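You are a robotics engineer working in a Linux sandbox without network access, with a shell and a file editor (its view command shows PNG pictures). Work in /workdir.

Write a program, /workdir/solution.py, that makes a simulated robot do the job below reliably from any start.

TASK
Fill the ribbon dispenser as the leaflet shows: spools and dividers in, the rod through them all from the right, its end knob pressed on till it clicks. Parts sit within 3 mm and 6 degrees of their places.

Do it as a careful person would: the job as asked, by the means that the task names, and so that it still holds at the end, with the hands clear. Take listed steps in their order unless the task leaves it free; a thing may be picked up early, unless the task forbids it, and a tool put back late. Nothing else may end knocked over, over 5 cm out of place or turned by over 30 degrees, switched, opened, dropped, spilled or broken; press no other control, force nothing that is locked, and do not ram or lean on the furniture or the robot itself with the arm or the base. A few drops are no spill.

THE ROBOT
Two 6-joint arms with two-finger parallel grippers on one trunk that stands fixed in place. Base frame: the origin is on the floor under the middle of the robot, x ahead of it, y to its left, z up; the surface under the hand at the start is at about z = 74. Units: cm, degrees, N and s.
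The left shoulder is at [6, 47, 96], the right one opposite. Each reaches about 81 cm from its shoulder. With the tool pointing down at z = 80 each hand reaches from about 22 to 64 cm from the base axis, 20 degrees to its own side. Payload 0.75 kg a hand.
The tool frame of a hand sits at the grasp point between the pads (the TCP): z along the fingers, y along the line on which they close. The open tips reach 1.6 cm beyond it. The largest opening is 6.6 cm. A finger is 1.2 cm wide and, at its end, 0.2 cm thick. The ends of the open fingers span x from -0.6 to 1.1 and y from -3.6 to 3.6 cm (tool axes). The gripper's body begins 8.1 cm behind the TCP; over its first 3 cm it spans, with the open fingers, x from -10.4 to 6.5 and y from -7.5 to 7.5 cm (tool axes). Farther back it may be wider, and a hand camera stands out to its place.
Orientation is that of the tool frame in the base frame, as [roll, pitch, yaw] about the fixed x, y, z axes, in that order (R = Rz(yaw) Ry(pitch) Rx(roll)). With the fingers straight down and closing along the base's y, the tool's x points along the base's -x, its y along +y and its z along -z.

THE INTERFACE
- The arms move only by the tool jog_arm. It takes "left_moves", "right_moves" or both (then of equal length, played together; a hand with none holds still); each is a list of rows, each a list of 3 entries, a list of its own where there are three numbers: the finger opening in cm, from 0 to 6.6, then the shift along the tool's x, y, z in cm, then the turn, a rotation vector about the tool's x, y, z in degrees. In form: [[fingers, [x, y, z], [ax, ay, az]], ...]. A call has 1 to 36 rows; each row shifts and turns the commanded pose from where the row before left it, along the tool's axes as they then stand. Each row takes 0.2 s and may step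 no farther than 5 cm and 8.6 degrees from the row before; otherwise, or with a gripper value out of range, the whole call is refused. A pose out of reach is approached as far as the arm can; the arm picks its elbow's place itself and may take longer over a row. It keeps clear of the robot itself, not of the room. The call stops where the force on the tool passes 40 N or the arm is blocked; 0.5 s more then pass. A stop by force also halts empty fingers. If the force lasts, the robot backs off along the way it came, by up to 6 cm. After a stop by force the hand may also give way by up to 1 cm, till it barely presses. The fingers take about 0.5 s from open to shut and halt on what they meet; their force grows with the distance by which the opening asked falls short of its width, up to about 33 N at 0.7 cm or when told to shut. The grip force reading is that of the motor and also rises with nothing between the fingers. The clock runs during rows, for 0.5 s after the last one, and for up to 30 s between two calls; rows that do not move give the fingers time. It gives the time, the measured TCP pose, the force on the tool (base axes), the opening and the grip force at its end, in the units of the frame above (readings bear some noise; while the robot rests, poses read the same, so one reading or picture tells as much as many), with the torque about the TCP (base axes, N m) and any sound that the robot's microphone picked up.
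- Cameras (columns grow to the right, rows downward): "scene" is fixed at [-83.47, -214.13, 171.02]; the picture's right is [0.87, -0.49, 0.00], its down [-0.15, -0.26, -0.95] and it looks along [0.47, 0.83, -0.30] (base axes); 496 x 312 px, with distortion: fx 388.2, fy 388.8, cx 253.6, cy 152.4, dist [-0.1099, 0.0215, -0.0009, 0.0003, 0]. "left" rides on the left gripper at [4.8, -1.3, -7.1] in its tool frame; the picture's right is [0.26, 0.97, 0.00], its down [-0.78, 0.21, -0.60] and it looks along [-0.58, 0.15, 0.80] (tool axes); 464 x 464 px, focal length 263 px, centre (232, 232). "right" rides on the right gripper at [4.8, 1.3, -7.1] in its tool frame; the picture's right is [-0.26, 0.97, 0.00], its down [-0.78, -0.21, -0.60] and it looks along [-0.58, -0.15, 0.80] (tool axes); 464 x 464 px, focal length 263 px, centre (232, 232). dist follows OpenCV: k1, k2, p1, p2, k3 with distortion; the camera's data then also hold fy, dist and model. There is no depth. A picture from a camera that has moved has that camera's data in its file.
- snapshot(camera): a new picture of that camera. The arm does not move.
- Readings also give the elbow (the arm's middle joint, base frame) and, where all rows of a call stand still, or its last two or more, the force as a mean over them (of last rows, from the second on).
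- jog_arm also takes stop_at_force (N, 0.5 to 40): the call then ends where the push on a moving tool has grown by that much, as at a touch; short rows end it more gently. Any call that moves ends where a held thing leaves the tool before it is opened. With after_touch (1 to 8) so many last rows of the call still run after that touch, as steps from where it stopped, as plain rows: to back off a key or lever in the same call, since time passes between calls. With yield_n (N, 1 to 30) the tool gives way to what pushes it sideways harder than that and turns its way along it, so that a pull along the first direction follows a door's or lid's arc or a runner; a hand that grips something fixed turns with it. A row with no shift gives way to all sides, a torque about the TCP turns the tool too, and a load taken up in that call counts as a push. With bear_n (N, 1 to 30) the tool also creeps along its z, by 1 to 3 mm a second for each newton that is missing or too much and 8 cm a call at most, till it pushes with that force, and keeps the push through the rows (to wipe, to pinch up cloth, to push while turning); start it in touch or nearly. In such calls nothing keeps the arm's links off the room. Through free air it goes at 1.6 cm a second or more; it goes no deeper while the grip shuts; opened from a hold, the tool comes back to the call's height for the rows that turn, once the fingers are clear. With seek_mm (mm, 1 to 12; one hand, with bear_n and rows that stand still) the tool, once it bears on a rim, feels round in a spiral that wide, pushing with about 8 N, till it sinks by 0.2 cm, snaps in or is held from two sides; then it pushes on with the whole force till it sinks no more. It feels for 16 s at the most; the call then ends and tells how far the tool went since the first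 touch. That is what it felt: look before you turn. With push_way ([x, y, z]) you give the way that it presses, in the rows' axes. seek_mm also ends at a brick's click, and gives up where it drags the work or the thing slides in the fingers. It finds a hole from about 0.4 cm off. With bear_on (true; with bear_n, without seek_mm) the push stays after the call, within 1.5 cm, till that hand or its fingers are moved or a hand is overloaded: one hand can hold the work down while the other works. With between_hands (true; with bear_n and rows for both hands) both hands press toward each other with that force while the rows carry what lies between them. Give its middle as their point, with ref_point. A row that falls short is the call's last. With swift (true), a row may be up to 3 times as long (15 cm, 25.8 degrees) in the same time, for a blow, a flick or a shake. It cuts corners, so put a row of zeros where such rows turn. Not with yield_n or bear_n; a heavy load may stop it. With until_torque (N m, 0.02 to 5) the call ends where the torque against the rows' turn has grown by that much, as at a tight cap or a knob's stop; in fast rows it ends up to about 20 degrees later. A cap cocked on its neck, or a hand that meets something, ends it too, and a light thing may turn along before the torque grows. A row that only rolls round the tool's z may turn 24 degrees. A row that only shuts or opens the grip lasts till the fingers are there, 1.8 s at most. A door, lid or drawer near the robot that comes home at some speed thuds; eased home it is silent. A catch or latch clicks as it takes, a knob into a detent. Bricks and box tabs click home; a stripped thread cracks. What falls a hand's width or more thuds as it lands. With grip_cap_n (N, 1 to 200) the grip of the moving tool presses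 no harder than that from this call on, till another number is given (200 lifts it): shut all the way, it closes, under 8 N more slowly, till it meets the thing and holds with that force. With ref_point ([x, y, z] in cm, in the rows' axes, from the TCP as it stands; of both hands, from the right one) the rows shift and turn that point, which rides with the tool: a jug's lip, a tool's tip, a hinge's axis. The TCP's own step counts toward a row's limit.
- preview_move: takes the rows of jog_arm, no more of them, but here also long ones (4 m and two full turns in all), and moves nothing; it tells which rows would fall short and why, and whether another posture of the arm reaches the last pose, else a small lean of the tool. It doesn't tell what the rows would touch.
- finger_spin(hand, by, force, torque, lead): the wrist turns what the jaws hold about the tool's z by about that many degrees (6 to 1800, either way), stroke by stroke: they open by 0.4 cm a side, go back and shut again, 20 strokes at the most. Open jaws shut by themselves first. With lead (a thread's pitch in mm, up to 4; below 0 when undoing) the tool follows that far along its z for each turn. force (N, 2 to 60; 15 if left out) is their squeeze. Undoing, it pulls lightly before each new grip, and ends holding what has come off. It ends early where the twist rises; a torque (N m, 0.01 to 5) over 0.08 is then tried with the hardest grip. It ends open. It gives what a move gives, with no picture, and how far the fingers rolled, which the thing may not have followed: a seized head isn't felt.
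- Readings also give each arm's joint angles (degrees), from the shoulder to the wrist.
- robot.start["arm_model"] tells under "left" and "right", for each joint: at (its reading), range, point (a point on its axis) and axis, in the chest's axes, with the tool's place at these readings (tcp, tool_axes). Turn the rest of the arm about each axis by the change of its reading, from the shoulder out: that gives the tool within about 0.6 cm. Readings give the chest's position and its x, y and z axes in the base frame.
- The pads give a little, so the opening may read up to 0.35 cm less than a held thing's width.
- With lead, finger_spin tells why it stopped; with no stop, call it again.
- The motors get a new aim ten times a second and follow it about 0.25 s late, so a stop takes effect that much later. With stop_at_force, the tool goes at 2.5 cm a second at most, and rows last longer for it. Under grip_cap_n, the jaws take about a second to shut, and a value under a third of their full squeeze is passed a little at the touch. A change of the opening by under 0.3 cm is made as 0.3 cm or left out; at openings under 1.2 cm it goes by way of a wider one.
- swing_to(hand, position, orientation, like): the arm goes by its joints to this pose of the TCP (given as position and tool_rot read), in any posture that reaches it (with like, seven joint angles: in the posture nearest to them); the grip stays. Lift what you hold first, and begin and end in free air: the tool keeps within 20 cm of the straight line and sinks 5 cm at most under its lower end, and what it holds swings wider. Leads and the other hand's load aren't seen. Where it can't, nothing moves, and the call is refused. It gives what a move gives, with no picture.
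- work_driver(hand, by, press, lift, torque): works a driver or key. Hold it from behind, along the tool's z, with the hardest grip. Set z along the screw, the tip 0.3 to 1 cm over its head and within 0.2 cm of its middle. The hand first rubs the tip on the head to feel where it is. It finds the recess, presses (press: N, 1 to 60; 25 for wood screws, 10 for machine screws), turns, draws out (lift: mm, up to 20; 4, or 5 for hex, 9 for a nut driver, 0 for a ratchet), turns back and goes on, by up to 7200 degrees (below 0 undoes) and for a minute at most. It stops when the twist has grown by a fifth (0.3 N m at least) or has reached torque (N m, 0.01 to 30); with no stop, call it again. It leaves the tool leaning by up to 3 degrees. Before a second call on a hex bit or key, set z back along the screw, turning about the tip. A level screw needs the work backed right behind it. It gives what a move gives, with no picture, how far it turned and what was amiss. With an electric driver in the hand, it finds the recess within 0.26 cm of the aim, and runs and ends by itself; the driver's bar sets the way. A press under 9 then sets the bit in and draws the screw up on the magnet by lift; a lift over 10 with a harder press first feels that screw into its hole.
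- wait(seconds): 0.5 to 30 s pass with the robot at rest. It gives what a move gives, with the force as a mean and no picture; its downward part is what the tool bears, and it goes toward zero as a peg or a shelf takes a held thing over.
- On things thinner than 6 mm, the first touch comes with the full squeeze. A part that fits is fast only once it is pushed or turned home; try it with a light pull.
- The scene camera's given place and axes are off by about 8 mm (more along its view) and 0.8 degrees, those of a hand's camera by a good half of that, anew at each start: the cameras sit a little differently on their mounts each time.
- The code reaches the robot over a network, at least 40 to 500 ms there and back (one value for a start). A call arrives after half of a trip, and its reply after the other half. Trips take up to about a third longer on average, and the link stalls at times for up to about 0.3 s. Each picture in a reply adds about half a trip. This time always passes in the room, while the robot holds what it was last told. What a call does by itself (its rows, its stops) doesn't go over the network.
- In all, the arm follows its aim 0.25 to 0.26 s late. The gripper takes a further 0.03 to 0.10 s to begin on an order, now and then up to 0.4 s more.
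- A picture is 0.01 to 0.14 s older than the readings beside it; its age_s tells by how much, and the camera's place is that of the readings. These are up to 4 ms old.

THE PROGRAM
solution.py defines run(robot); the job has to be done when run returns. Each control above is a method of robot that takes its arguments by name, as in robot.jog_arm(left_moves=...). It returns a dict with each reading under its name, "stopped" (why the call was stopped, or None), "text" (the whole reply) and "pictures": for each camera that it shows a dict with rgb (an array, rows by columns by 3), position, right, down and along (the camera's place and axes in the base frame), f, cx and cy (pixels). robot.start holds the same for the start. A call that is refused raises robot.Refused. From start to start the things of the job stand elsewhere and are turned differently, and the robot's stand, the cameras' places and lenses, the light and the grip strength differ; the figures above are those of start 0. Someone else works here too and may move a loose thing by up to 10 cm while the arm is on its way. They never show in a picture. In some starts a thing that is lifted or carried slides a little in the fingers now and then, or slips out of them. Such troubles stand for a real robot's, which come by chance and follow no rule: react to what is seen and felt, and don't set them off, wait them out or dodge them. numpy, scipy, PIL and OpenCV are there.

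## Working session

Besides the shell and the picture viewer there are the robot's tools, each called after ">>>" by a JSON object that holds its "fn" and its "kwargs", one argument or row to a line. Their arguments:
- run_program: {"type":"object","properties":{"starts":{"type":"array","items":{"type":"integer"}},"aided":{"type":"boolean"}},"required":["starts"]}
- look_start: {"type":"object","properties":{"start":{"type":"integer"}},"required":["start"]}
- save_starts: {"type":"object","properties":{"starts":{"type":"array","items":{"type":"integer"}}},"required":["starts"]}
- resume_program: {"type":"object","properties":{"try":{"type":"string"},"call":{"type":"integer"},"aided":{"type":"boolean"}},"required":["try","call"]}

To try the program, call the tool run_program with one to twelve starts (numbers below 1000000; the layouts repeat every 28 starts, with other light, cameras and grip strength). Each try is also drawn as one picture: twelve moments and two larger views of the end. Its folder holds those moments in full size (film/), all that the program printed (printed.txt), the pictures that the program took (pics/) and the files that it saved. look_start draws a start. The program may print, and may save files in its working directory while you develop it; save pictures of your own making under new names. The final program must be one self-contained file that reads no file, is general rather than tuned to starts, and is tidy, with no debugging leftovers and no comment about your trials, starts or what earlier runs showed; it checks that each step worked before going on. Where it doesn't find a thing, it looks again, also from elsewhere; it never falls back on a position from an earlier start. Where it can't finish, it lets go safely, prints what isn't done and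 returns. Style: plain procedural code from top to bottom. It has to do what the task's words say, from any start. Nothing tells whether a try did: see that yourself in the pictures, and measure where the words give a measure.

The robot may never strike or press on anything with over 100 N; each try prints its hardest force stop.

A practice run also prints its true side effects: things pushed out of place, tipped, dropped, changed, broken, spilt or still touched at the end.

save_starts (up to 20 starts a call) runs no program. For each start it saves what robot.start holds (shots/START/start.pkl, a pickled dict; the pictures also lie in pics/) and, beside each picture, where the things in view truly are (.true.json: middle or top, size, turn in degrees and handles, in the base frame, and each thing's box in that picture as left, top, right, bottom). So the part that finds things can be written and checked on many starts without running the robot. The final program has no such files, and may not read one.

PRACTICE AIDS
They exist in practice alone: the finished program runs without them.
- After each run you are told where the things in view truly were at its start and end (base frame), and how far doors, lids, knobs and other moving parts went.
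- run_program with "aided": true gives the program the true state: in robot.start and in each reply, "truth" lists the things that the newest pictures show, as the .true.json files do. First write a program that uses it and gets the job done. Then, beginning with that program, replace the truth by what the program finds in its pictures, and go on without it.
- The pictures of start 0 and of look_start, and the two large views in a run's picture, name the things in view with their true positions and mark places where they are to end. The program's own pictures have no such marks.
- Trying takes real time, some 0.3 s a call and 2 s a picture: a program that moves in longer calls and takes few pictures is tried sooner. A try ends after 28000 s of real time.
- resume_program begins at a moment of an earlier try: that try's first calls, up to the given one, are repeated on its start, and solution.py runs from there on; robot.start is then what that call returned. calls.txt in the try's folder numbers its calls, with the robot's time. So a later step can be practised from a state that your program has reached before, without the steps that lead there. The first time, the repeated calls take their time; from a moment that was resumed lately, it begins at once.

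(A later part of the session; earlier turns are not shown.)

```bash
cd /workdir && cat src/h_divider.py src/i_spool.py src/j_rod.py src/k_run.py
```

```text
# ---------------------------------------------------------------- the dividers

DIVIDER_GRIP = pinch((-0.9, 0, 5.4), leaning(50), Y)
HAND_OVER = pose((-8.5, -2, 5), turn(Z, 90))
ABOUT_FACE = pose(axes=turn(Z, 180))
FAR_CORNER = 3.1 * X


def fetch_divider(job, divider):
    """The right hand takes a divider from the rack and gives it to the left one, which reaches the holder."""
    left, right = job.left, job.right
    if right.held is not divider:
        if divider.lost:
            seek(job, divider)
        go_near(job, left, backed(HAND_OVER @ ABOUT_FACE @ DIVIDER_GRIP, 10))
        take(job, right, divider, divider.pose @ DIVIDER_GRIP, 1.9, 0.4)
        lift(job, right, 3.2)
    travel(job, right, holding(right, HAND_OVER))
    look_with_both(job, right)
    take(job, left, divider, divider.pose @ ABOUT_FACE @ DIVIDER_GRIP, 1.9, 0.4)
    left.hold = left.hold @ ABOUT_FACE
    let_go(job, right, 1.9, 7)


def tipped(job, slot, x, z):
    """A divider tipped ahead in its slot, with its far corner at this place."""
    return seat_of(job, slot, z, x) @ pose(axes=turn(Y, 8)) @ pose(-FAR_CORNER)


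def insert_divider(job, divider, slot):
    """Dip a divider's far corner between the ribs, slide it to the far wall, then level it and set it down."""
    left = job.left
    hover = joints_for(left, holding(left, tipped(job, slot, 2.9, 4.3)))
    set_fingers(job, job.right, WIDE_OPEN)
    watch(job, job.right, seat_of(job, slot, 4)[:3, 3], 70, 30, 24, avoid=load_at(left, hover))
    travel(job, left, tool_pose(left, hover))
    for slack in (1, 0.5):
        look_with_both(job, left, slack)
        steady(job, left, tipped(job, slot, 2.9, 3.6), (0.14, 0.1, 0.2), FAR_CORNER)
    for where in (tipped(job, slot, 2.9, 1.85), tipped(job, slot, 3.27, 1.85),
                  seat_of(job, slot, 1.7, 0.15), seat_of(job, slot, FLOOR_Z - 0.05)):
        bring(job, left, where, 0.5, touching=True)
        if miss_at(left, holding(left, where), apply(left.hold, FAR_CORNER))[0][2] > 0.35:
            break
    look_with_both(job, left)
    if not sits(job, divider, slot, FLOOR_Z, 0.4):
        lift(job, left, 4.5 - divider.pose[2, 3])
        raise Trouble(f"the {divider.name} does not go into its slot")
    let_go(job, left, 1.5)
    divider.pose = seat_of(job, slot, FLOOR_Z)
    divider.lost = not locate(job, divider, [look(job, job.right), look(job, left)], spread(0.15, 1.5))


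def place_divider(job, divider, slot):
    if job.left.held is not divider:
        fetch_divider(job, divider)
    insert_divider(job, divider, slot)
    if not sits(job, divider, slot, FLOOR_Z, 0.25):
        raise Trouble(f"the {divider.name} does not sit in its slot")
# ---------------------------------------------------------------- the spools

FACE_DEPTH = 1.55               # from a spool's middle to the fingertips on its faces
RELEASE = pinch((-2.85, 0, 6.55), leaning(55), Y)
OPEN_SPOTS = ((2.3, 14), (2.3, 20), (2.3, 28), (-8, 20.5), (-8, 28))


def lies_flat(spool):
    return abs(spool.pose[2, 1]) > 0.7


def face_grips(spool):
    """(cost, tool, opening) for pinching the faces of a standing spool."""
    axis = unit(spool.pose[:3, 1] * [1, 1, 0])
    for closing, tilt, opening in product((axis, -axis), range(-60, 61, 10), (3.8, 3.0)):
        approach = turn(closing, -tilt) @ -Z
        tool = pinch(spool.pose[:3, 3] - FACE_DEPTH * approach, approach, closing)
        yield abs(tilt - 10) / 100 + (3.8 - opening), tool, opening


def rim_grips(spool):
    """(cost, tool, opening) for taking a spool across its rim."""
    middle, axis = spool.pose[:3, 3], unit(spool.pose[:3, 1] * [1, 1, 0])
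    if lies_flat(spool):
        ways = [(turn(Z, yaw), tilt, abs(abs(tilt) - 45) / 50)
                for tilt in (-55, -45, -35, 35, 45, 55) for yaw in range(0, 360, 15)]
    else:
        ways = [(turn(side, roll) @ np.c_[side, np.cross(Z, side), Z], tilt, (abs(tilt) + 2 * abs(roll)) / 100)
                for side in (axis, -axis) for tilt in range(-45, 46, 15) for roll in range(-30, 31, 15)]
    for (axes, tilt, cost), opening in product(ways, (WIDE_OPEN, 5.9)):
        approach = axes @ leaning(tilt)
        tip = middle + 0.8 * approach + 0.25 * abs(np.sin(tilt * DEG)) * axes[:, 2]
        yield cost + (WIDE_OPEN - opening), pinch(tip, approach, axes[:, 1]), opening


def bay_grips(spool):
    """(cost, tool, opening) for pinching the top of a spool's rim between two dividers."""
    for roll, tilt, side, opening in product((0, 10, 20, 30), range(-10, 11, 5), (1, -1), (WIDE_OPEN, 5.9)):
        across, _, up = (turn(Y, -roll) @ turn(X, tilt)).T
        yield (roll + abs(tilt)) / 50, pinch(spool.pose[:3, 3] + 0.55 * up, -up, side * across), opening


def grip_cost(arm, tool, opening, things):
    """How awkward it is to come in straight to this grip; infinite where that cannot be done."""
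    stations = [joints_for(arm, backed(tool, distance)) for distance in (0, 2, 5.5)]
    spare = min(map(reserve, stations + [joints_for(arm, shifted(tool, 4 * Z))]))
    if spare < 0:
        return np.inf
    room = 1.3
    for joints in stations:
        room = clearance(arm_things(arm, joints, opening), things, 0.2, room)
        if room < 0.2:
            return np.inf
    return 0.5 / room + 4 / (spare + 3) + np.abs(stations[0] - arm.joints).max() / 400


def best_grips(job, arm, thing, grips):
    """The (cost, tool, opening) that can be done, the best first."""
    things = obstacles(job, arm, but=[thing.name])
    rated = [(cost + grip_cost(arm, tool, opening, things), tool, opening) for cost, tool, opening in grips]
    return sorted((grip for grip in rated if grip[0] < np.inf), key=lambda grip: grip[0])


def upright_hold(hold):
    """The same hold on a spool's rim, its frame spun so that x runs across the fingers and z toward the hand."""
    axis = hold[:3, 1]
    across = unit(Y - axis * axis[1])
    across *= -np.sign(np.cross(across, axis)[2])
    return pose(hold[:3, 3], np.c_[across, axis, np.cross(across, axis)])


def standing_places(job, spool, hold):
    """(cost, tool, opening) for standing a spool, held by its rim, in a cradle or on the open board."""
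    places = [(0, (x, y, 2.7), yaw) for x, y in CRADLES for yaw in (0, 180)]
    places += [(0.6, (x, y, 2.52), yaw) for x, y in OPEN_SPOTS for yaw in range(0, 360, 30)]
    others = [thing for thing in besides(job, spool.name) if thing.name != "board"]
    for cost, place, yaw in places:
        where = pose(place, turn(Z, yaw))
        room = clearance([make_thing("", spool.shape, where)], others, 1.2)
        if room > 1.2:
            yield cost + 3 / room, where @ inverse(hold), WIDE_OPEN


def take_by_rim(job, spool):
    """Take a spool by the rim, with a grip that lets it be stood up somewhere."""
    left, plans = job.left, []
    for cost, tool, opening in best_grips(job, left, spool, rim_grips(spool))[:12]:
        places = best_grips(job, left, spool, standing_places(job, spool, upright_hold(inverse(tool) @ spool.pose)))
        plans += [(cost + place[0], tool, opening) for place in places[:1]]
    if not plans:
        raise Trouble(f"the {spool.name} spool cannot be gripped where it is")
    take(job, left, spool, *min(plans, key=lambda plan: plan[0])[1:], 2 * SPOOL_RADIUS)
    lift(job, left, 3)


def stand_up(job, spool):
    """Stand a spool where its faces can be pinched."""
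    left = job.left
    if left.held is not spool:
        take_by_rim(job, spool)
    locate_held(job, left, [look(job, left)])
    left.hold = upright_hold(left.hold)
    places = best_grips(job, left, spool, standing_places(job, spool, left.hold))
    if not places:
        raise Trouble(f"there is no place to stand the {spool.name} spool")
    where = places[0][1] @ left.hold
    travel(job, left, holding(left, shifted(where, 3.5 * Z)))
    locate_held(job, left, [look(job, left)])
    steady(job, left, shifted(where, 0.8 * Z), 0.2)
    steady(job, left, where, (0.2, 0.2, 0.12), tries=3)
    let_go(job, left, WIDE_OPEN)
    spool.lost = not relocate(job, spool, [look(job, left)])


def bay_middle(job, colour):
    """Midway between the faces that bound a bay."""
    into = inverse(job.things["holder"].pose)
    faces = [7.7, -7.7] + [apply(into @ thing.pose, 4 * Z)[1] + side for thing in dividers(job) for side in (0.2, -0.2)]
    return (min(y for y in faces if y > BAYS[colour]) + max(y for y in faces if y < BAYS[colour])) / 2


def check_bay(job, spool):
    """Find where in its bay a spool lies; it counts as lost if it is not there."""
    view = look(job, job.left)
    locate_holder(job, [view])
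    spool.pose = seat_of(job, BAYS[spool.name], AXIS_Z)
    spool.lost = not locate(job, spool, [view], spread((0.1, 0.2, 0.1), (2, 0.1, 2)))


def lay_spool(job, spool):
    """Guide a spool in between the dividers and let it go where the fingers have no more room."""
    left = job.left
    travel(job, left, seat_of(job, BAYS[spool.name], 0) @ backed(RELEASE, 5.2))
    view = look(job, left)
    locate_holder(job, [view])
    locate_held(job, left, [view])
    for thing in dividers(job):
        locate(job, thing, [view], spread((0.03, 0.03, 0.01), (1, 0.1, 0.3)))
    for distance in (4.8, 2.2, 0):
        goal = seat_of(job, bay_middle(job, spool.name), 0) @ RELEASE @ pose((TIP - left.hold[:3, 3]) * [1, 1, 0])
        settle(job, left, backed(goal, distance), (0.15, 0.09, 0.15), tries=4)
    let_go(job, left, 3.0)
    set_fingers(job, left, 5.0)
    check_bay(job, spool)


def centre_spool(job, spool):
    """Shift a spool that lies in its bay to the middle of it."""
    left = job.left
    grips = best_grips(job, left, spool, bay_grips(spool))
    if not grips:
        raise Trouble(f"the {spool.name} spool cannot be gripped in its bay")
    _, tool, opening = grips[0]
    set_fingers(job, left, opening)
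    travel(job, left, backed(tool, 5.5))
    for distance in (2.4, 0):
        look(job, left)
        settle(job, left, backed(tool, distance), 0.16)
    shut_on(job, left, spool, 2 * SPOOL_RADIUS - 0.2)
    where = in_holder(job, spool)
    where[:3, 3] = 0, BAYS[spool.name], AXIS_Z + 0.05
    steady(job, left, job.things["holder"].pose @ where, (0.2, 0.07, 0.2))
    let_go(job, left, opening)
    travel(job, left, seat_of(job, BAYS[spool.name], 0) @ backed(RELEASE, 6))
    check_bay(job, spool)


def fetch_spool(job, spool):
    """Take a spool by its faces; if they cannot be reached, stand it elsewhere first."""
    left = job.left
    for _ in range(3):
        if spool.lost:
            seek(job, spool)
        grips = [] if left.held or lies_flat(spool) else best_grips(job, left, spool, face_grips(spool))
        if grips and grips[0][0] < 2.5:
            take(job, left, spool, *grips[0][1:], 2 * SPOOL_HALF)
            lift(job, left, 3)
            return
        stand_up(job, spool)
    raise Trouble(f"the faces of the {spool.name} spool cannot be reached")


def place_spool(job, spool):
    left, bay = job.left, BAYS[spool.name]
    if spool.lost:
        seek(job, spool)
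    if not sits(job, spool, bay, AXIS_Z, 0.6):
        if left.held is not spool or left.held_width > 3:
            fetch_spool(job, spool)
        lay_spool(job, spool)
    if sits(job, spool, bay, AXIS_Z, 0.6) and abs(in_holder(job, spool)[1, 3] - bay) > 0.2:
        centre_spool(job, spool)
    if not sits(job, spool, bay, AXIS_Z, 0.26):
        raise Trouble(f"the {spool.name} spool does not sit in its bay")
# ---------------------------------------------------------------- the rod and its knob

ROD_GRIP = pinch((0, -0.2, -0.4), leaning(40, 90), -X)
KNOB_GRIP = pinch((0, 0.2, -0.35), leaning(40, -90), X)
ROD_HOME = ROD_TIP - 1 - HALF_LENGTH    # where the rod's tip is once its head lies on the holder
KNOB_HOME = 9.8


def rod_at(job, y):
    """The rod on the holder's axis with its tip at this y."""
    return seat_of(job, y - ROD_TIP, AXIS_Z)


def tip_of(job, rod):
    return apply(in_holder(job, rod), ROD_TIP * Y)


def is_threaded(job, rod):
    x, y, z = tip_of(job, rod)
    return not rod.lost and -HALF_LENGTH < y < ROD_HOME + 1 and np.hypot(x, z - AXIS_Z) < 0.8


def fetch_rod(job, rod):
    right = job.right
    if rod.lost:
        seek(job, rod)
    take(job, right, rod, rod.pose @ ROD_GRIP, 3.8, 2.4)
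    if not is_threaded(job, rod):
        lift(job, right, 3)


def insert_rod(job, rod):
    """Aim the rod's tip at the hole in the right end, and feed it through; the right hand keeps hold of it."""
    right = job.right
    set_fingers(job, job.left, WIDE_OPEN)
    watch(job, job.left, np.array([-2, -13, 3]), -45, 35, 26)
    if right.held is not rod:
        fetch_rod(job, rod)
    look_with_both(job, right, 0.5)
    if not is_threaded(job, rod):
        travel(job, right, holding(right, rod_at(job, -HALF_LENGTH - 2)))
        for y in (-HALF_LENGTH - 1.2, -HALF_LENGTH - 0.4):
            look_with_both(job, right, 0.4)
            steady(job, right, rod_at(job, y), (0.1, 0.2, 0.1), ROD_TIP * Y)
    for number, y in enumerate(np.linspace(-HALF_LENGTH + 1.2, ROD_HOME, 12)):
        if tip_of(job, rod)[1] < y:
            bring(job, right, rod_at(job, y), 0.5, stop_at_force=10)
            if number % 4 == 3:
                look_with_both(job, right, 0.4)
        if tip_of(job, rod)[1] < y - 0.5:
            bring(job, right, rod_at(job, tip_of(job, rod)[1] - 1.5), 0.5, touching=True)
            raise Trouble("the rod jams")


def offer_knob(job, knob):
    """Slip the knob onto the rod's tip."""
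    left = job.left
    if left.held is not knob:
        if knob.lost:
            seek(job, knob)
        take(job, left, knob, knob.pose @ KNOB_GRIP, 3.8, 2.4)
        lift(job, left, 3)
    travel(job, left, holding(left, seat_of(job, ROD_HOME + 3, AXIS_Z)))
    for y in (ROD_HOME + 2, ROD_HOME + 1.2):
        view = look(job, left)
        locate_holder(job, [view])
        locate_held(job, left, [view])
        steady(job, left, seat_of(job, y, AXIS_Z), (0.1, 0.15, 0.1), -Y)
    job.clicked = False
    bring(job, left, seat_of(job, ROD_HOME + 0.15, AXIS_Z), 0.3, touching=True)
    if in_holder(job, knob)[1, 3] > ROD_HOME + 0.55:
        bring(job, left, seat_of(job, ROD_HOME + 2.5, AXIS_Z), 0.5, touching=True)
        raise Trouble("the knob does not go onto the rod")


def squeeze(job, left_tool, right_tool):
    """Press the hands together along the rod, harder and harder, till the knob clicks or a hand slips."""
    along = job.things["holder"].pose[:3, 1]
    for force in range(6, 31, 3):
        ahead = miss_at(job.left, left_tool, TIP)[0] @ along
        if job.clicked or ahead < -1.1:
            break
        press(job, [(job.left, shifted(left_tool, ahead * along), -force * (along + 0.08 * Z)),
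                    (job.right, right_tool, force * (along - 0.08 * Z))])
    press(job, [(arm, tool_pose(arm), np.zeros(3)) for arm in job.arms.values()])


def press_ends(job):
    """Press knob and rod together with the shut fingertips, which cannot slip on them."""
    ends = seat_of(job, KNOB_HOME + 1.2, AXIS_Z) @ KNOB_GRIP, rod_at(job, ROD_HOME - 1.2) @ ROD_GRIP
    for arm, end in zip((job.left, job.right), ends):
        set_fingers(job, arm, 0.0)
        go_near(job, arm, shifted(end, 2 * arm.sign * Y))
        look(job, arm)
        settle(job, arm, shifted(end, 0.7 * arm.sign * Y), 0.2)
    squeeze(job, *ends)
    for arm in job.arms.values():
        must(slide(job, arm, shifted(backed(tool_pose(arm), 3), 2 * arm.sign * Y), touching=True), "the retreat")
        set_fingers(job, arm, 4.0)


def is_on_rod(job, knob):
    return job.left.held is not knob and sits(job, knob, KNOB_HOME + 0.2, AXIS_Z, 0.7)


def press_knob(job, knob):
    """The right hand backs the rod while the left one presses the knob on."""
    left, right, rod = job.left, job.right, job.things["rod"]
    if not is_on_rod(job, knob):
        if right.held is not rod:
            insert_rod(job, rod)
        offer_knob(job, knob)
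        squeeze(job, holding(left, seat_of(job, KNOB_HOME + 0.2, AXIS_Z)), holding(right, rod_at(job, ROD_HOME)))
        for arm in job.arms.values():
            let_go(job, arm, 4.0)
    if not job.clicked:
        press_ends(job)
    rod.pose, knob.pose = rod_at(job, ROD_HOME), seat_of(job, KNOB_HOME, AXIS_Z)
    views = [look(job, left), look(job, right)]
    locate_holder(job, views)
    for thing in (rod, knob):
        thing.lost = not relocate(job, thing, views)
    if not job.clicked or not is_on_rod(job, knob):
        raise Trouble("the knob has not clicked on")
# ---------------------------------------------------------------- the job

def back_off(job):
    """Draw empty fingers back from whatever they are near."""
    for arm in job.arms.values():
        hand = arm_things(arm, arm.joints, arm.width)[:1]
        if arm.held is None and clearance(hand, obstacles(job, arm), 1.5) < 1.5:
            slide(job, arm, backed(tool_pose(arm), 5), touching=True)


def attempt(job, step, *arguments):
    """Do a step, going on from where things stand if it fails."""
    for tries_left in range(5, -1, -1):
        try:
            return step(job, *arguments)
        except Trouble as trouble:
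            print("Trouble:", trouble)
            if not tries_left:
                raise
            back_off(job)


def park(job, arm):
    travel(job, arm, pinch((-8, 26 * arm.sign, 16), -Z, Y))
```

```bash
cd /workdir && cat dev/hooks.py dev/main.py dev/res.py lg.sh ov.py build.py; ls dev runs | tr '\n' ' '
```

```text
# ---- dev hooks
import sys,time,pickle,traceback
sys.path.insert(0,'/workdir/dev')
import util as _u
np.set_printoptions(suppress=True,linewidth=200,precision=2)
DEV=Record(n=0,t0=time.time(),log=open('log.txt','w'),pic=0,job=None,sim=0,truth=None,cpu=0)
def say(*a):
    print(f'[{DEV.n}]',*a,file=DEV.log,flush=True)
def tell(*a):
    print(f'[{DEV.n}]',*a);say(*a)
def p6(P):
    return f"{P[:3,3]} r{(Rotation.from_matrix(P[:3,:3]).as_euler('xyz',degrees=True)).round(1)}"
class Proxy:
    def __init__(s,r): s.r=r;s.start=r.start;s.Refused=r.Refused
    def __getattr__(s,k):
        f=getattr(s.r,k)
        def g(**kw):
            r=f(**kw);DEV.n+=1;DEV.sim=r.get('time',DEV.sim);DEV.last=r
            if 'truth' in r: DEV.truth=r['truth']
            if k!='snapshot':
                sides=[h for h in ('left','right') if h+'_moves' in kw]
                t=r['text'];extra=[l for l in t.split('\n') if l.strip() and not l.startswith(('time:','left_','right_','chest ','left joints allow','right joints allow'))]+[q for q in r if q not in ('stopped','text','time','pictures','truth') and not q.startswith(('left_','right_','chest ','left joints','right joints'))]
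                say('   ',k,' '.join(f"{h} {len(kw[h+'_moves'])} rows w{r[h+'_gripper_width']} gf{r[h+'_gripper_force']} F{r[h+'_force']}" for h in sides),{a:b for a,b in kw.items() if 'moves' not in a} or '',r['stopped'] or '',[e[:200] for e in extra] or '')
            return r
        return g
def _wrap(name,after):
    f=globals()[name]
    def g(*a,**k):
        r=f(*a,**k);after(r,*a,**k);return r
    globals()[name]=g
def _al(r,*a): DEV.fit=r
_wrap('align',_al)
def _lk(v,job,arm):
    DEV.pic+=1;v.tag=f'{DEV.n:03d}{arm.side[0]}';f=DEV.fit
    say(f'look {v.tag} share {f.share:.2f} sup {f.support:.0f} step {f.step[:3]} {f.step[3:]/DEG} off {arm.offsets} tool {p6(tool_pose(arm))}')
    DEV.views=getattr(DEV,'views',[])[-3:]+[v];_draw(job,v)
def _draw(job,v):
    if DRAW and hasattr(v,'tag'): cv2.imwrite(f'o{v.tag}.jpg',_u.overlay(v,besides(job),2,g=globals()),[1,88])
_wrap('look',_lk)
def _lo(r,job,thing,views,*a):
    f=DEV.fit;say(f'locate {thing.name} {r} share {f.share:.2f} sup {f.support:.0f} step {f.step[:3]} {f.step[3:]/DEG} -> {p6(thing.pose)}')
    if thing.name!='holder':
        for v in views: _draw(job,v)
_wrap('locate',_lo)
def _fs(r,job,c,v):
    say('find_spool',c.name,r,p6(c.pose) if r else '')
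    if r: _draw(job,v)
_wrap('find_spool',_fs)
def _sl(r,job,arm,goal,*a,**k):
    s,an=miss_at(arm,goal,TIP);say(f'  move {arm.side} miss {s} {an:.1f} tip {apply(tool_pose(arm),TIP)}'+(f' load {p6(arm.held.pose)}' if arm.held else ''))
_wrap('slide',_sl);_wrap('travel',_sl)
def _cc(r,job,arm): say('calibrate',arm.side,r,f'{DEV.fit.share:.2f}',DEV.fit.step[:3],DEV.fit.step[3:]/DEG)
_wrap('calibrate_camera',_cc)
def checkpoint(job,tag):
    r,job.robot=job.robot,None
    pickle.dump((job,DEV.n),open(f'ck_{tag}.pkl','wb'));job.robot=r
    say(f'=== checkpoint {tag} call {DEV.n} real {time.time()-DEV.t0:.0f} cpu {time.process_time():.0f} sim {DEV.sim}')
def restore(robot,path):
    job,DEV.n=pickle.load(open('/workdir/runs/'+path,'rb'));job.robot=Proxy(robot)
    return job
DRAW=True
DEV.data=[]
def _sd(r,job,aims,**k):
    if getattr(DEV,'keep',False):
        DEV.data.append({h:(backward(a,a.command),a.joints.copy(),np.array(r.get(h+'_mean force',r[h+'_force'])),np.array(r[h+'_moment']),a.shoulder) for h,a in job.arms.items()})
        pickle.dump(DEV.data,open('data.pkl','wb'))
_wrap('send',_sd)
def truths(name):
    key={'div':'spool divider','rod':'spool rod','kno':'end knob'}.get(name[:3],name+' satin spool')
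    T=DEV.truth and (DEV.truth['things'] if isinstance(DEV.truth,dict) else DEV.truth) or []
    H=[t['centre'] for t in T if t['name']=='ribbon dispenser board']
    if H: DEV.O=np.array(H[0])*[1,1,0]+[0,0,74.9]
    return [(np.round(t['centre']-DEV.O,1).tolist(),t['yaw'],t['tilt']) for t in T if t['name']==key and not (name[:3]=='div' and t['tilt']==0)]
def attempt(job, step, *arguments):
    for tries_left in range(3, -1, -1):
        try:
            return step(job, *arguments)
        except Trouble as trouble:
            checkpoint(job,f't{DEV.n}');th=arguments[0]
            tell("Trouble:", trouble, p6(th.pose) if isinstance(trouble,Dropped) else '')
            if isinstance(trouble,Dropped) and DEV.truth:
                job.robot.wait(seconds=2)
                for c in ('left','right','scene'):
                    job.robot.snapshot(camera=c)
                    if truths(th.name): tell('   truth',truths(th.name));break
            if not tries_left or 'not to be seen' in str(trouble):
                return 'failed'
            back_off(job)
def run(robot):
    job=make_job(Proxy(robot))
    try:
        find_kit(job);survey(job);checkpoint(job,'survey');truths('rod')
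        for n,d in enumerate(dividers(job)):
            attempt(job,place_divider,d,SLOTS[n]);checkpoint(job,f'div{n}')
        park(job,job.right)
        for c in BAYS:
            attempt(job,place_spool,job.things[c]);checkpoint(job,c)
        attempt(job,insert_rod,job.things['rod']);checkpoint(job,'rod')
        attempt(job,press_knob,job.things['knob']);checkpoint(job,'knob')
        tell('clicked',job.clicked,DEV.n,'calls')
    except Exception:
        tell(traceback.format_exc()[-900:])
def run(robot):
    job=restore(robot,'018_start30/ck_t132.pkl')
    try:
        def tr():
            tell([(t['centre'],t['yaw'],t['tilt']) for t in (DEV.truth['things'] if isinstance(DEV.truth,dict) else DEV.truth) if t['name']=='spool divider'])
        look(job,job.right);tr();look(job,job.left);tr();job.robot.snapshot(camera='scene');tr()
        set_fingers(job,job.left,6.6)
        look(job,job.right);tr()
        travel(job,job.left,pinch((-12,5,26),-Z,Y));look(job,job.left);tr()
        travel(job,job.right,pinch((-10,-20,26),-Z,Y));look(job,job.right);tr()
    except Exception:
        tell(traceback.format_exc()[-900:])
#!/bin/bash
# lg.sh run[_startS] from to  [pattern-to-drop]: compact log between call numbers
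r=${1%%_*}; s=""; [[ $1 == *_* ]] && s=${1##*_}
awk -v a=$2 -v b=$3 '{n=substr($1,2)+0; if($1 ~ /^\[[0-9]+\]$/) cur=n; if(cur>=a && cur<=b) print}' /workdir/runs/$(printf %03d $r)_start${s:-*}/log.txt | grep -vE "${4:-^NONE}" | sed -E 's/  +/ /g; s/\[ /[/g; s/ \]/]/g; s/ off \[[^]]*\]//; s/jog_arm //' | cut -c1-${W:-190}
import cv2,numpy as np,sys,glob
# usage: ov.py run cols scale tag...   (overlay pictures of a dev run -> v/a.png)
r,*s=sys.argv[1].split('_');d=glob.glob(f'/workdir/runs/{int(r):03d}_start{s[0] if s else "*"}')[0];cols,sc=int(sys.argv[2]),float(sys.argv[3]);ims=[]
for t in sys.argv[4:]:
    t,*crop=t.split(':')
    im=cv2.imread(sorted(glob.glob(f'{d}/o{t}*.jpg'))[0])
    if crop: x,y,w=map(int,crop[0].split(','));im=cv2.resize(im[y:y+w,x:x+w],(928,928),interpolation=cv2.INTER_CUBIC)
    im=cv2.resize(im,None,fx=sc,fy=sc,interpolation=cv2.INTER_AREA);cv2.putText(im,t,(5,18),0,0.6,(0,255,255),2);ims.append(im)
while len(ims)%cols: ims.append(np.zeros_like(ims[0]))
cv2.imwrite('/workdir/v/a.png',np.vstack([np.hstack(ims[i:i+cols]) for i in range(0,len(ims),cols)]))
# usage: build.py [tail file]  -> solution.py
import sys,glob
parts=[open(f).read().rstrip('\n') for f in sorted(glob.glob('/workdir/src/*.py'))]
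s='\n\n\n'.join(parts)+'\n'
for f in sys.argv[1:]: s+='\n\n'+open(f).read()
compile(s,'solution.py','exec')
open('/workdir/solution.py','w').write(s)
print(len(s.splitlines()),'lines')
dev: __pycache__ cams.pkl g0.py hooks.py k1.py k2.py m1.py m2.py m3.py main.py r1.py r2.py r3.py r4.py res.py sysid.py t1.py t10.py t2.pkl t2.py t3.py t4.py t5.pkl t5.py t6.py t7.py t8.py t9.py util.py  runs: 002_start1 004_start0 005_start0 006_start1 007_start0 008_start3 009_start3 010_start0 011_start1 012_start3 013_start3 014_start3 015_start3 016_start3 017_start3 018_start29 018_start30 018_start32 018_start33 019_start30 020_start34 020_start35 020_start36 020_start37 020_start38 020_start39 020_start40 020_start41 020_start46 020_start52 020_start53 020_start54 
```

```bash
cd /workdir && W=170 ./lg.sh 20_38 212 275 'locate holder|locate divider' | head -120
```

```text
[212] left 2 rows w2.1 gf32.9 F[-0.5, -1.8, -1.0] 
[212] move left miss [0.07 -0.02 0.06] 0.3 tip [-2.69 6.32 6.67] load [-1.41 6.32 5.68] r[0.6 44.7 -178.6]
[213] left 2 rows w3.0 gf0.2 F[-0.3, -0.5, 0.2] 
[214] left 7 rows w3.0 gf0.1 F[2.2, -1.8, -2.5] 
[214] move left miss [0.05 0.01 0.03] 0.3 tip [-6.76 6.35 9.55]
[215] left 2 rows w5.0 gf0.0 F[0.4, -2.0, -2.9] 
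[216] look 216l share 0.81 sup 348 step [-0.03 -0.02 -0.01] [0.03 -0.07 0.04] tool [-7.88 6.39 10.79] r[-179.4 54.8 -179.3]
[216] locate red True share 0.73 sup 98 step [-0.2 -0.32 0.02] [-0.84 -0. -0.06] -> [-0.16 6.07 3.92] r[-0.8 -0. 0.]
[217] left 2 rows w6.6 gf0.1 F[1.3, -2.1, -1.6] 
[218] left 28 rows w6.6 gf0.1 F[0.4, -0.1, 1.5] 
[218] move left miss [0.06 -0.15 0.01] 0.6 tip [-0.1 6.98 9.89]
[219] look 219l share 0.76 sup 436 step [-0.06 -0.04 0.03] [0.11 -0.04 -0.09] tool [-0.09 7.6 11.42] r[179.7 -10. -89.4]
[220] left 10 rows w6.6 gf0.0 F[1.4, -0.7, 2.6] 
[220] move left miss [-0.17 -0.1 -0.08] 0.1 tip [-0.33 6.49 6.74]
[221] left 2 rows w6.6 gf0.0 F[-1.5, 0.3, -1.2] 
[221] move left miss [-0.13 -0.01 -0.08] 0.3 tip [-0.29 6.58 6.74]
[222] look 222l share 0.75 sup 412 step [-0.04 -0.02 0.01] [0.11 -0.03 -0.03] tool [-0.26 7.17 8.3] r[179.9 -10. -90.3]
[223] left 8 rows w6.6 gf0.1 F[-0.6, 1.8, 2.2] 
[223] move left miss [-0.06 -0.06 0.1] 0.2 tip [-0.21 6.11 4.57]
[224] left 2 rows w4.7 gf32.8 F[-0.7, 2.1, 2.0] 
[225] left 2 rows w4.7 gf33.1 F[-0.8, -1.0, -0.4] 
[225] move left miss [-0.1 -0.11 -0.01] 0.2 tip [-0.05 6.31 4.56] load [-0.05 6.28 3.94] r[-0.8 0.1 -0.3]
[226] left 2 rows w4.7 gf32.6 F[-0.1, -0.2, -0.4] 
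[226] move left miss [-0.09 -0.1 0.] 0.2 tip [-0.04 6.32 4.57] load [-0.04 6.29 3.95] r[-0.8 0.1 -0.3]
[227] left 2 rows w4.7 gf33.1 F[-1.1, -1.7, 0.6] 
[227] move left miss [-0.08 -0.09 0.] 0.2 tip [-0.03 6.33 4.57] load [-0.03 6.3 3.95] r[-0.8 0.1 -0.3]
[228] left 2 rows w4.7 gf32.5 F[1.3, -1.4, -0.9] 
[228] move left miss [-0.08 -0.09 0.] 0.2 tip [-0.03 6.33 4.57] load [-0.03 6.3 3.95] r[-0.9 0.1 -0.2]
[229] left 2 rows w4.7 gf32.3 F[0.6, -1.5, 0.5] 
[229] move left miss [-0.08 -0.08 0.] 0.1 tip [-0.03 6.34 4.57] load [-0.03 6.31 3.95] r[-0.9 0.1 -0.2]
[230] left 2 rows w4.7 gf33.1 F[-0.1, -0.6, 0.3] 
[230] move left miss [-0.07 -0.06 0.01] 0.2 tip [-0.03 6.35 4.58] load [-0.03 6.33 3.96] r[-0.9 0.1 -0.2]
[231] left 2 rows w6.6 gf0.0 F[0.1, -1.3, 0.9] 
[232] left 7 rows w6.6 gf0.1 F[-0.6, 0.7, -1.5] 
[232] move left miss [0.09 -0.06 -0.11] 0.2 tip [0.16 7.21 9.39]
[233] left 28 rows w6.6 gf0.0 F[0.2, -0.8, 2.5] 
[233] move left miss [0.09 0.33 -0.04] 0.3 tip [-7.63 6.71 9.95]
[234] look 234l share 0.73 sup 336 step [0.05 0.01 -0.03] [-0.01 -0.06 0.16] tool [-8.75 6.72 11.12] r[180. 55.1 -179.7]
[234] locate red True share 0.66 sup 101 step [-0.26 -0.08 0.02] [-0.24 0. 0.75] -> [-0.25 6.31 3.92] r[-0.2 0. 1.]
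[234] === checkpoint t234 call 234 real 499 cpu 75 sim 469.0
[234] Trouble: the red spool does not sit in its bay 
[235] left 8 rows w6.6 gf0.1 F[0.1, 0.6, -2.3] 
[235] move left miss [0.2 0.12 0.01] 0.2 tip [-11.53 6.82 12.8]
[235] === checkpoint t235 call 235 real 500 cpu 75 sim 473.0
[235] Trouble: the red spool does not sit in its bay 
[235] === checkpoint t235 call 235 real 500 cpu 75 sim 473.0
[235] Trouble: the red spool does not sit in its bay 
[235] === checkpoint t235 call 235 real 500 cpu 75 sim 473.0
[235] Trouble: the red spool does not sit in its bay 
[235] === checkpoint red call 235 real 500 cpu 75 sim 473.0
[236] left 2 rows w3.8 gf0.0 F[1.0, -1.6, -2.5] 
[237] left 22 rows w3.8 gf0.0 F[4.4, -1.4, -1.1] 
[237] move left miss [0.05 -0.3 0.01] 1.0 tip [-2.95 31.78 9.6]
[238] look 238l share 0.65 sup 98 step [-0.02 -0.01 -0.02] [0.01 -0.05 0.01] tool [-2.67 31.81 11.19] r[-179.1 0.5 -179.7]
[238] locate yellow True share 0.60 sup 111 step [-0.06 -0.06 0.27] [0.01 -0.45 0.2] -> [-3.03 32.06 2.56] r[-1.2 0.1 -0.]
[239] left 7 rows w3.8 gf0.1 F[0.2, -1.0, 2.0] 
[239] move left miss [-0.01 -0.05 -0.01] 0.5 tip [-3.03 32.09 6.5]
[240] look 240l share 0.64 sup 97 step [-0.01 -0.01 -0.03] [-0. -0.07 0.01] tool [-2.7 32.16 8.1] r[-178.5 -0.3 -179.7]
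[240] locate yellow True share 0.63 sup 125 step [-0.03 -0.01 0.25] [1.53 0.09 0.55] -> [-3.03 32.06 2.58] r[-1. 0.1 0.3]
[241] left 6 rows w3.8 gf0.0 F[0.1, 0.2, 1.4] 
[241] move left miss [-0.03 -0.22 -0.09] 0.6 tip [-3.06 31.87 4.04]
[242] left 2 rows w3.8 gf0.0 F[3.3, -0.5, -2.0] 
[242] move left miss [0.03 -0.13 0.13] 0.3 tip [-3. 31.96 4.26]
[243] left 2 rows w2.12 gf33.2 F[2.1, -1.7, 0.4] 
[244] left 6 rows w2.12 gf33.0 F[-1.0, 0.0, -3.0] 
[244] move left miss [0.02 -0.05 0.03] 0.3 tip [-2.98 31.93 7.32] load [-3.01 31.89 5.61] r[-1.4 -0.1 0.]
[245] left 31 rows w2.12 gf33.2 F[0.4, -1.5, -0.3] 
[245] move left miss [0.5 0.01 -0.03] 0.9 tip [-6.58 3.17 9.51] load [-5.18 3.18 8.52] r[0.4 -55.6 -0.4]
[246] look 246l share 0.74 sup 344 step [0.03 0.02 -0.05] [-0.01 -0.05 0.08] tool [-7.71 3.15 10.69] r[179.8 55.8 179.8]
[246] locate yellow True share 0.62 sup 87 step [0.07 -0.03 -0.21] [-1.18 0.59 -0.69] -> [-5.4 3.16 8.58] r[0.3 -55. 1.]
[247] left 2 rows w2.12 gf33.3 F[-1.9, 2.9, -0.3] 
[247] move left miss [0.15 0.01 0.07] 0.2 tip [-6.57 3.08 9.47] load [-5.4 3.1 8.52] r[0.2 -54.4 1.7]
[248] left 9 rows w2.12 gf33.2 F[-1.4, 2.4, 2.0] 
[248] move left miss [0.29 0.16 0.24] 0.6 tip [-4.3 3.25 8.15] load [-3.13 3.27 7.2] r[0.3 -54.4 2.1]
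[249] left 2 rows w2.12 gf32.9 F[0.6, -0.9, 1.1] 
[249] move left miss [0.11 0.03 0.14] 0.3 tip [-4.48 3.12 8.05] load [-3.31 3.13 7.09] r[0. -54.2 2.]
[250] left 8 rows w2.12 gf32.8 F[-2.1, 2.5, 1.7] 
[250] move left miss [0.1 0.1 0.19] 0.3 tip [-2.68 3.21 6.83] load [-1.52 3.23 5.87] r[0.2 -54.2 1.9]
[251] left 2 rows w2.12 gf33.0 F[0.3, 0.6, 1.2] 
[251] move left miss [0.12 -0.04 0.08] 0.2 tip [-2.67 3.06 6.73] load [-1.5 3.07 5.77] r[-0.1 -54.1 1.9]
[252] left 2 rows w3.02 gf0.1 F[0.6, 0.1, 1.0] 
[253] left 7 rows w3.02 gf0.1 F[0.6, -2.8, -3.4] 
[253] move left miss [-0.09 0.05 -0.2] 0.3 tip [-6.84 3.06 9.42]
[254] left 2 rows w5.03 gf0.1 F[0.5, -1.3, -1.8] 
[255] look 255l share 0.77 sup 376 step [0.01 0. -0.03] [-0. -0.06 0.06] tool [-8.02 3.11 10.67] r[-179.9 55.1 -179.9]
[255] locate yellow True share 0.63 sup 91 step [-0.01 0.1 -0.02] [0.01 -0. -0.36] -> [-0.02 3.3 3.88] r[0. -0. 0.2]
[255] === checkpoint yellow call 255 real 544 cpu 81 sim 513.1
[256] left 2 rows w3.83 gf0.0 F[0.9, -0.5, -1.2] 
[257] left 22 rows w3.83 gf0.0 F[-4.7, 2.2, 0.6] 
[257] move left miss [-0.2 -0.39 -0.09] 0.5 tip [11.38 16.89 9.35]
[258] look 258l share 0.67 sup 94 step [0.03 0.01 0.01] [-0.04 0.04 -0.06] tool [11.46 16.98 11.01] r[-180. 9.4 -129.9]
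[258] locate green True share 0.62 sup 107 step [0.04 0.14 0.03] [-0. 0.07 2.24] -> [12.4 18.35 2.54] r[0.7 0. 52.3]
[259] left 7 rows w3.83 gf0.1 F[-1.2, 0.1, 1.1] 
[259] move left miss [-0.12 -0.07 -0.04] 0.4 tip [11.86 17.74 6.39]
[260] look 260l share 0.62 sup 82 step [0.01 -0.01 0.] [-0. 0.02 -0.07] tool [11.96 17.78 8.02] r[179.8 9.6 -127.9]
[260] locate green True share 0.60 sup 118 step [-0.02 -0.03 0.04] [0.14 0.21 0.46] -> [12.39 18.32 2.58] r[1. 0. 52.8]
[261] left 6 rows w3.83 gf0.0 F[-1.5, -0.4, 0.8] 
[261] move left miss [-0.04 -0.17 0.05] 0.2 tip [12.19 17.93 4.15]
[262] left 2 rows w3.83 gf0.1 F[-1.1, 0.2, -0.1] 
[262] move left miss [-0.02 -0.18 0.03] 0.2 tip [12.22 17.92 4.14]
[263] left 2 rows w3.83 gf0.1 F[0.5, -0.6, -0.5] 
[263] move left miss [-0. -0.17 0.04] 0.2 tip [12.23 17.93 4.14]
[264] left 2 rows w3.83 gf0.1 F[-0.5, 0.1, -0.8] 
[264] move left miss [0.01 -0.07 0.05] 0.1 tip [12.25 18.03 4.16]
[265] left 2 rows w2.12 gf32.6 F[-1.0, 0.9, 0.4] 
[266] left 6 rows w2.12 gf32.6 F[0.2, 0.2, -4.0] 
[266] move left miss [-0.07 -0.01 -0.3] 0.3 tip [12.2 18.03 6.87] load [12.36 18.27 5.27] r[0.3 0.2 53.]
[267] left 31 rows w2.12 gf32.9 F[0.3, -1.4, 1.5] 
[267] move left miss [0.24 -0.08 0.3] 0.5 tip [-6.85 -0.15 9.83] load [-5.51 -0.15 8.92] r[-0.1 -45.5 0.4]
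[268] look 268l share 0.77 sup 416 step [0.02 0.02 -0.01] [-0.01 -0.04 0.02] tool [-7.97 -0.14 11.01] r[-179.6 55.5 -179.5]
[268] locate green True share 0.62 sup 91 step [0.08 -0.03 -0.09] [-1.04 0.02 -0.37] -> [-5.63 -0.15 8.9] r[0.1 -45.4 1.2]
[269] left 2 rows w2.12 gf33.5 F[-0.9, 3.9, 1.1] 
[269] move left miss [0.19 0.08 -0.08] 0.3 tip [-6.53 0.02 9.28] load [-5.32 0.03 8.35] r[0.6 -45.1 1.3]
[270] left 2 rows w2.12 gf33.4 F[-0.2, -2.5, -1.2] 
[270] move left miss [0.13 0.05 -0.12] 0.3 tip [-6.59 -0.01 9.24] load [-5.39 -0. 8.3] r[0.5 -44.9 1.5]
[271] left 8 rows w2.12 gf32.8 F[-0.8, 3.6, 2.6] 
[271] move left miss [0.18 0. 0.] 0.1 tip [-4.41 -0.04 7.87] load [-3.2 -0.04 6.94] r[0.3 -45. 1.4]
[272] left 2 rows w2.12 gf33.0 F[0.1, -1.7, -1.7] 
[272] move left miss [0.12 0.04 -0.05] 0.1 tip [-4.47 -0. 7.83] load [-3.26 0. 6.89] r[0.2 -45. 1.5]
[273] left 8 rows w2.12 gf33.4 F[-1.6, 4.2, 1.7] 
```

View /workdir/start0/pics/000_scene.png

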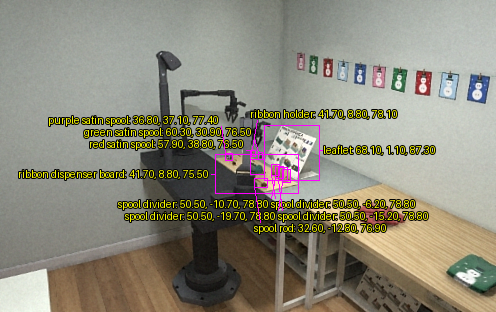

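```bash
cd /workdir && python3 ov.py 20_38 2 0.7 234l:230,100,460 315l:230,100,460; for s in 38 39 41 46 54; do echo == $s; cat runs/020_start$s/printed.txt | cut -c1-200; done; ls runs/020_start38 | grep -v jpg | tr '\n' ' '
```

```text
== 38
[234] Trouble: the red spool does not sit in its bay 
[235] Trouble: the red spool does not sit in its bay 
[235] Trouble: the red spool does not sit in its bay 
[235] Trouble: the red spool does not sit in its bay 
[315] Trouble: the blue spool does not sit in its bay 
[316] Trouble: the blue spool does not sit in its bay 
[316] Trouble: the blue spool does not sit in its bay 
[316] Trouble: the blue spool does not sit in its bay 
[430] clicked True 430 calls
== 39
[116] Trouble: the divider 3 slipped out of the right hand [-8.93 -2.04  8.37] r[ 0.9  0.6 90.9]
[118]    truth [([-13.8, -9.7, 0.0], -180.0, 91)]
[121] Trouble: the divider 3 is not to be seen 
[221] Trouble: the blue spool cannot be gripped where it is 
[221] Trouble: the blue spool cannot be gripped where it is 
[221] Trouble: the blue spool cannot be gripped where it is 
[221] Trouble: the blue spool cannot be gripped where it is 
[309] clicked True 309 calls
== 41
[202] Trouble: the left arm has no free way 
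[202] Trouble: the left arm has no free way 
[202] Trouble: the left arm has no free way 
[202] Trouble: the left arm has no free way 
[211] Trouble: the left arm has no free way 
[212] Trouble: the left arm has no free way 
[345] Trouble: the rod jams 
[403] clicked True 403 calls
== 46
[231] Trouble: the green is not where it was 
[291] Trouble: the purple spool does not sit in its bay 
[334] Trouble: the purple spool cannot be gripped in its bay 
[334] Trouble: the purple spool cannot be gripped in its bay 
[334] Trouble: the purple spool cannot be gripped in its bay 
[372] Trouble: the rod jams 
[410] clicked True 410 calls
== 54
[161] Trouble: the divider 4 slipped out of the right hand [-8.93 -1.77  8.38] r[ 0.5  0.1 91.3]
[168] Trouble: the divider 4 is not to be seen 
[240] Trouble: the green spool does not sit in its bay 
[244] Trouble: the green spool cannot be gripped where it is 
[244] Trouble: the green spool cannot be gripped where it is 
[244] Trouble: the green spool cannot be gripped where it is 
[279] Trouble: the blue spool does not sit in its bay 
[297] Trouble: the blue spool does not sit in its bay 
[298] Trouble: the blue spool cannot be gripped where it is 
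[298] Trouble: the blue spool cannot be gripped where it is 
[322] Trouble: the purple spool does not sit in its bay 
[323] Trouble: the purple spool cannot be gripped where it is 
[323] Trouble: the purple spool cannot be gripped where it is 
[323] Trouble: the purple spool cannot be gripped where it is 
[392] clicked True 392 calls
calls.txt ck_blue.pkl ck_div0.pkl ck_div1.pkl ck_div2.pkl ck_div3.pkl ck_green.pkl ck_knob.pkl ck_purple.pkl ck_red.pkl ck_rod.pkl ck_survey.pkl ck_t234.pkl ck_t235.pkl ck_t315.pkl ck_t316.pkl ck_yellow.pkl film film.png log.txt pics printed.txt solution.py 
```

View /workdir/v/a.png

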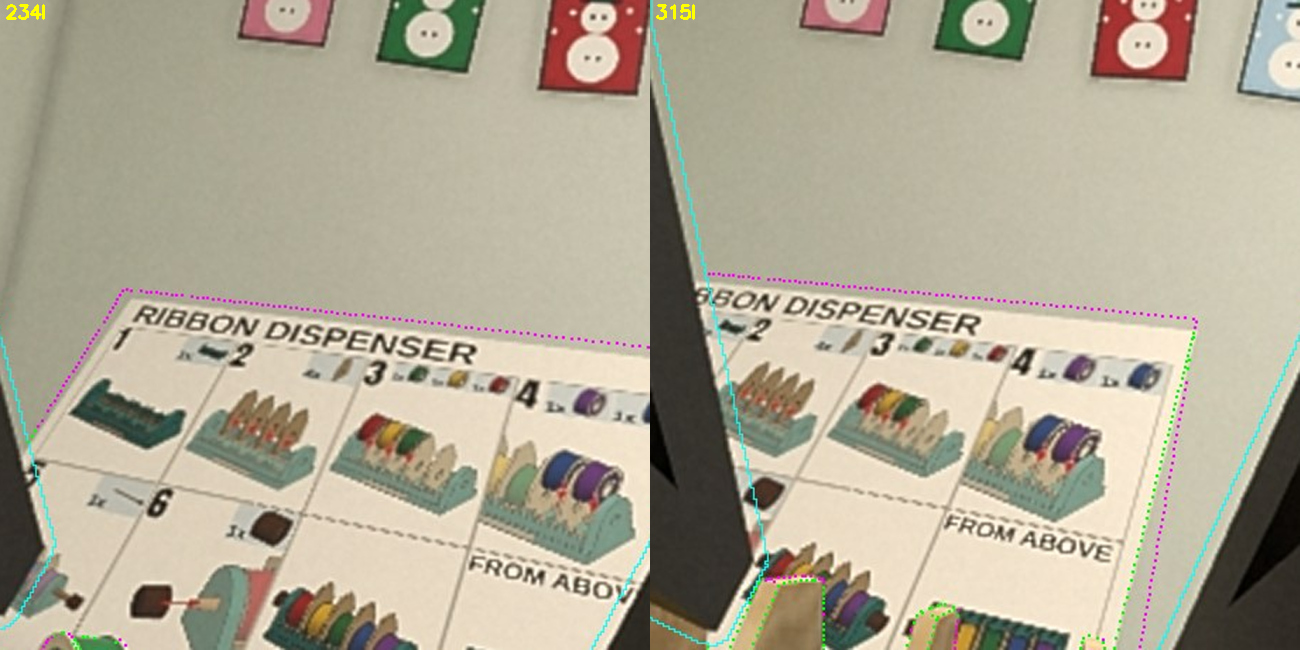

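```bash
cd /workdir && python3 ov.py 20_38 2 0.7 234l:230,450,460 315l:230,450,460; W=200 ./lg.sh 20_41 190 215 'locate holder|locate divider' | head -60
```

```text
[190] left 2 rows w1.52 gf0.0 F[-1.1, 2.9, 2.3] 
[191] left 7 rows w1.52 gf0.0 F[2.5, -6.9, -2.2] 
[191] move left miss [0.01 0.08 -0.24] 0.4 tip [-4.76 -4.72 9.81]
[192] look 192r share 0.82 sup 423 step [0. -0.02 -0.] [0.01 0.02 0.04] tool [-6.24 -18.77 15.29] r[-179.9 40.8 -110.1]
[193] look 193l share 0.78 sup 451 step [-0. 0.02 -0.02] [0.06 0.02 -0.02] tool [-5.74 -4.72 11.09] r[-180. 50. 179.5]
[193] === checkpoint div3 call 193 real 424 cpu 67 sim 367.2
[194] right 22 rows w6.56 gf0.0 F[-2.4, -2.8, -1.5] 
[194] move right miss [0.18 -0.16 -0.02] 0.8 tip [-7.82 -26.16 15.98]
[195] left 2 rows w3.82 gf0.1 F[1.3, -3.0, -1.4] 
[196] left 20 rows w3.82 gf0.2 F[-1.2, -0.2, 0.8] 
[196] move left miss [-0.03 -0.26 0.49] 0.8 tip [19.57 19.86 8.15]
[197] look 197l share 0.00 sup 0 step [0. 0. 0.] [0. 0. 0.] tool [19.05 19.85 9.68] r[-179.2 30.2 -178.]
[197] locate red True share 0.65 sup 85 step [-0.1 0.05 -0.01] [-0.16 0.03 1.53] -> [23.03 20.26 1.55] r[-0.3 0. 3.1]
[198] left 7 rows w3.82 gf0.1 F[-5.5, 2.4, 1.0] 
[198] move left miss [-0.15 -0.05 0.] 0.4 tip [20.91 20.12 4.97]
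[199] look 199l share 0.00 sup 0 step [0. 0. 0.] [0. 0. 0.] tool [20.43 20.1 6.49] r[179.9 29.8 -177.4]
[199] locate red True share 0.64 sup 91 step [-0.16 -0.06 0.26] [0.26 0. 1.18] -> [22.86 20.2 1.81] r[-0.1 0. 4.3]
[200] left 6 rows w3.82 gf0.2 F[-6.5, 2.5, 1.7] 
[200] move left miss [-0.05 0.03 -0.05] 0.1 tip [22.04 20.18 3.11]
[201] left 2 rows w2.12 gf27.0 F[-7.0, 3.1, 1.2] 
[202] left 6 rows w2.12 gf26.9 F[0.6, -0.7, -3.6] 
[202] move left miss [-0.11 0.01 -0.72] 0.7 tip [21.97 20.2 5.41] load [22.73 20.27 4.08] r[-0.1 0.7 5.1]
[202] === checkpoint t202 call 202 real 436 cpu 69 sim 388.8
[202] Trouble: the left arm has no free way 
[202] === checkpoint t202 call 202 real 438 cpu 69 sim 388.8
[202] Trouble: the left arm has no free way 
[202] === checkpoint t202 call 202 real 440 cpu 69 sim 388.8
[202] Trouble: the left arm has no free way 
[202] === checkpoint t202 call 202 real 441 cpu 70 sim 388.8
[202] Trouble: the left arm has no free way 
[202] === checkpoint red call 202 real 441 cpu 70 sim 388.8
[203] left 2 rows w6.56 gf0.1 F[4.9, -2.2, -1.9] 
[204] left 18 rows w6.56 gf0.1 F[1.2, -0.1, 1.9] 
[204] move left miss [0.14 -0.03 0.22] 0.7 tip [-2.78 28.39 7.46] load [-2.75 28.38 5.93] r[-0.1 29.1 -19.8]
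[205] look 205l share 0.69 sup 238 step [0.03 0.05 0.01] [-0.08 0.09 -0.05] tool [-2.44 28.26 9.05] r[-179.9 0.7 160.2]
[205] locate yellow True share 0.61 sup 70 step [-0.02 -0.11 0.01] [0.16 0.34 0.68] -> [-2.94 28.31 2.55] r[-0.3 -0. 70.8]
[206] left 7 rows w6.56 gf0.1 F[-0.9, -0.1, 1.3] 
[206] move left miss [-0.14 -0.04 -0.08] 0.2 tip [-3.07 28.27 4.07] load [-3.06 28.27 2.54] r[-0. 30.3 -19.1]
[207] look 207l share 0.72 sup 227 step [0. 0.09 0.02] [-0.1 0.07 -0.08] tool [-2.73 28.16 5.66] r[-180. -0.6 160.8]
[207] locate yellow True share 0.53 sup 120 step [-0.04 -0.04 0.07] [0.08 -0.79 -0.16] -> [-2.97 28.25 2.57] r[-0.7 -0. 70.6]
[208] left 6 rows w6.56 gf0.0 F[1.1, -0.6, 1.8] 
[208] move left miss [0.13 -0.08 0.08] 0.1 tip [-2.84 28.18 1.86] load [-2.82 28.17 0.33] r[0. 29.8 -19.4]
[209] left 2 rows w4.87 gf27.6 F[1.7, -1.1, 5.2] 
[210] left 6 rows w4.87 gf26.9 F[-0.6, -0.4, -3.3] 
[210] move left miss [0.05 0.02 0.02] 0.2 tip [-2.81 28.24 4.78] load [-2.92 28.28 5.59] r[-0.9 -0.1 70.3]
[211] look 211l share 0.69 sup 141 step [0.03 0.04 0.04] [-0.03 0.1 -0.04] tool [-2.48 28.09 6.38] r[179.9 0.3 160.3]
[211] locate yellow True share 0.53 sup 140 step [0.06 -0.01 -0.03] [-0.3 -0.08 -0.35] -> [-2.95 28.25 5.61] r[-1. -0.2 70.6]
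[211] === checkpoint t211 call 211 real 500 cpu 81 sim 413.5
[211] Trouble: the left arm has no free way 
[212] look 212l share 0.72 sup 147 step [0.02 0.03 0.02] [-0.02 0.07 -0.03] tool [-2.42 28.05 6.45] r[179.9 0.4 160.3]
[212] locate yellow True share 0.54 sup 143 step [0.01 0.02 -0.] [-0.4 0.02 -0.06] -> [-2.9 28.22 5.69] r[-1.1 -0.1 70.7]
[212] === checkpoint t212 call 212 real 504 cpu 83 sim 413.5
[212] Trouble: the left arm has no free way 
[213] look 213l share 0.70 sup 141 step [0.01 0.04 0.] [-0.04 0.03 -0.02] tool [-2.37 28.02 6.51] r[179.9 0.5 160.3]
[213] locate yellow True share 0.53 sup 138 step [-0.01 -0.01 0.03] [-0.34 0.05 0.16] -> [-2.84 28.18 5.71] r[-1.2 -0.2 70.6]
[214] left 26 rows w4.87 gf26.4 F[2.1, -0.5, 1.1] 
[214] move left miss [0.1 0.19 -0.07] 0.6 tip [7.61 16.02 5.32] load [7.6 16.18 6.13] r[0.6 -0.2 0.]
[215] look 215l share 0.60 sup 282 step [-0.03 -0.01 -0.01] [0.03 -0.06 0.01] tool [7.65 15.67 6.87] r[179.9 -1.3 89.6]
[215] locate yellow True share 0.57 sup 147 step [0.03 0.02 0.01] [-0.01 0.2 0.24] -> [7.66 16.22 6.07] r[0.8 -0. -0.1]
```

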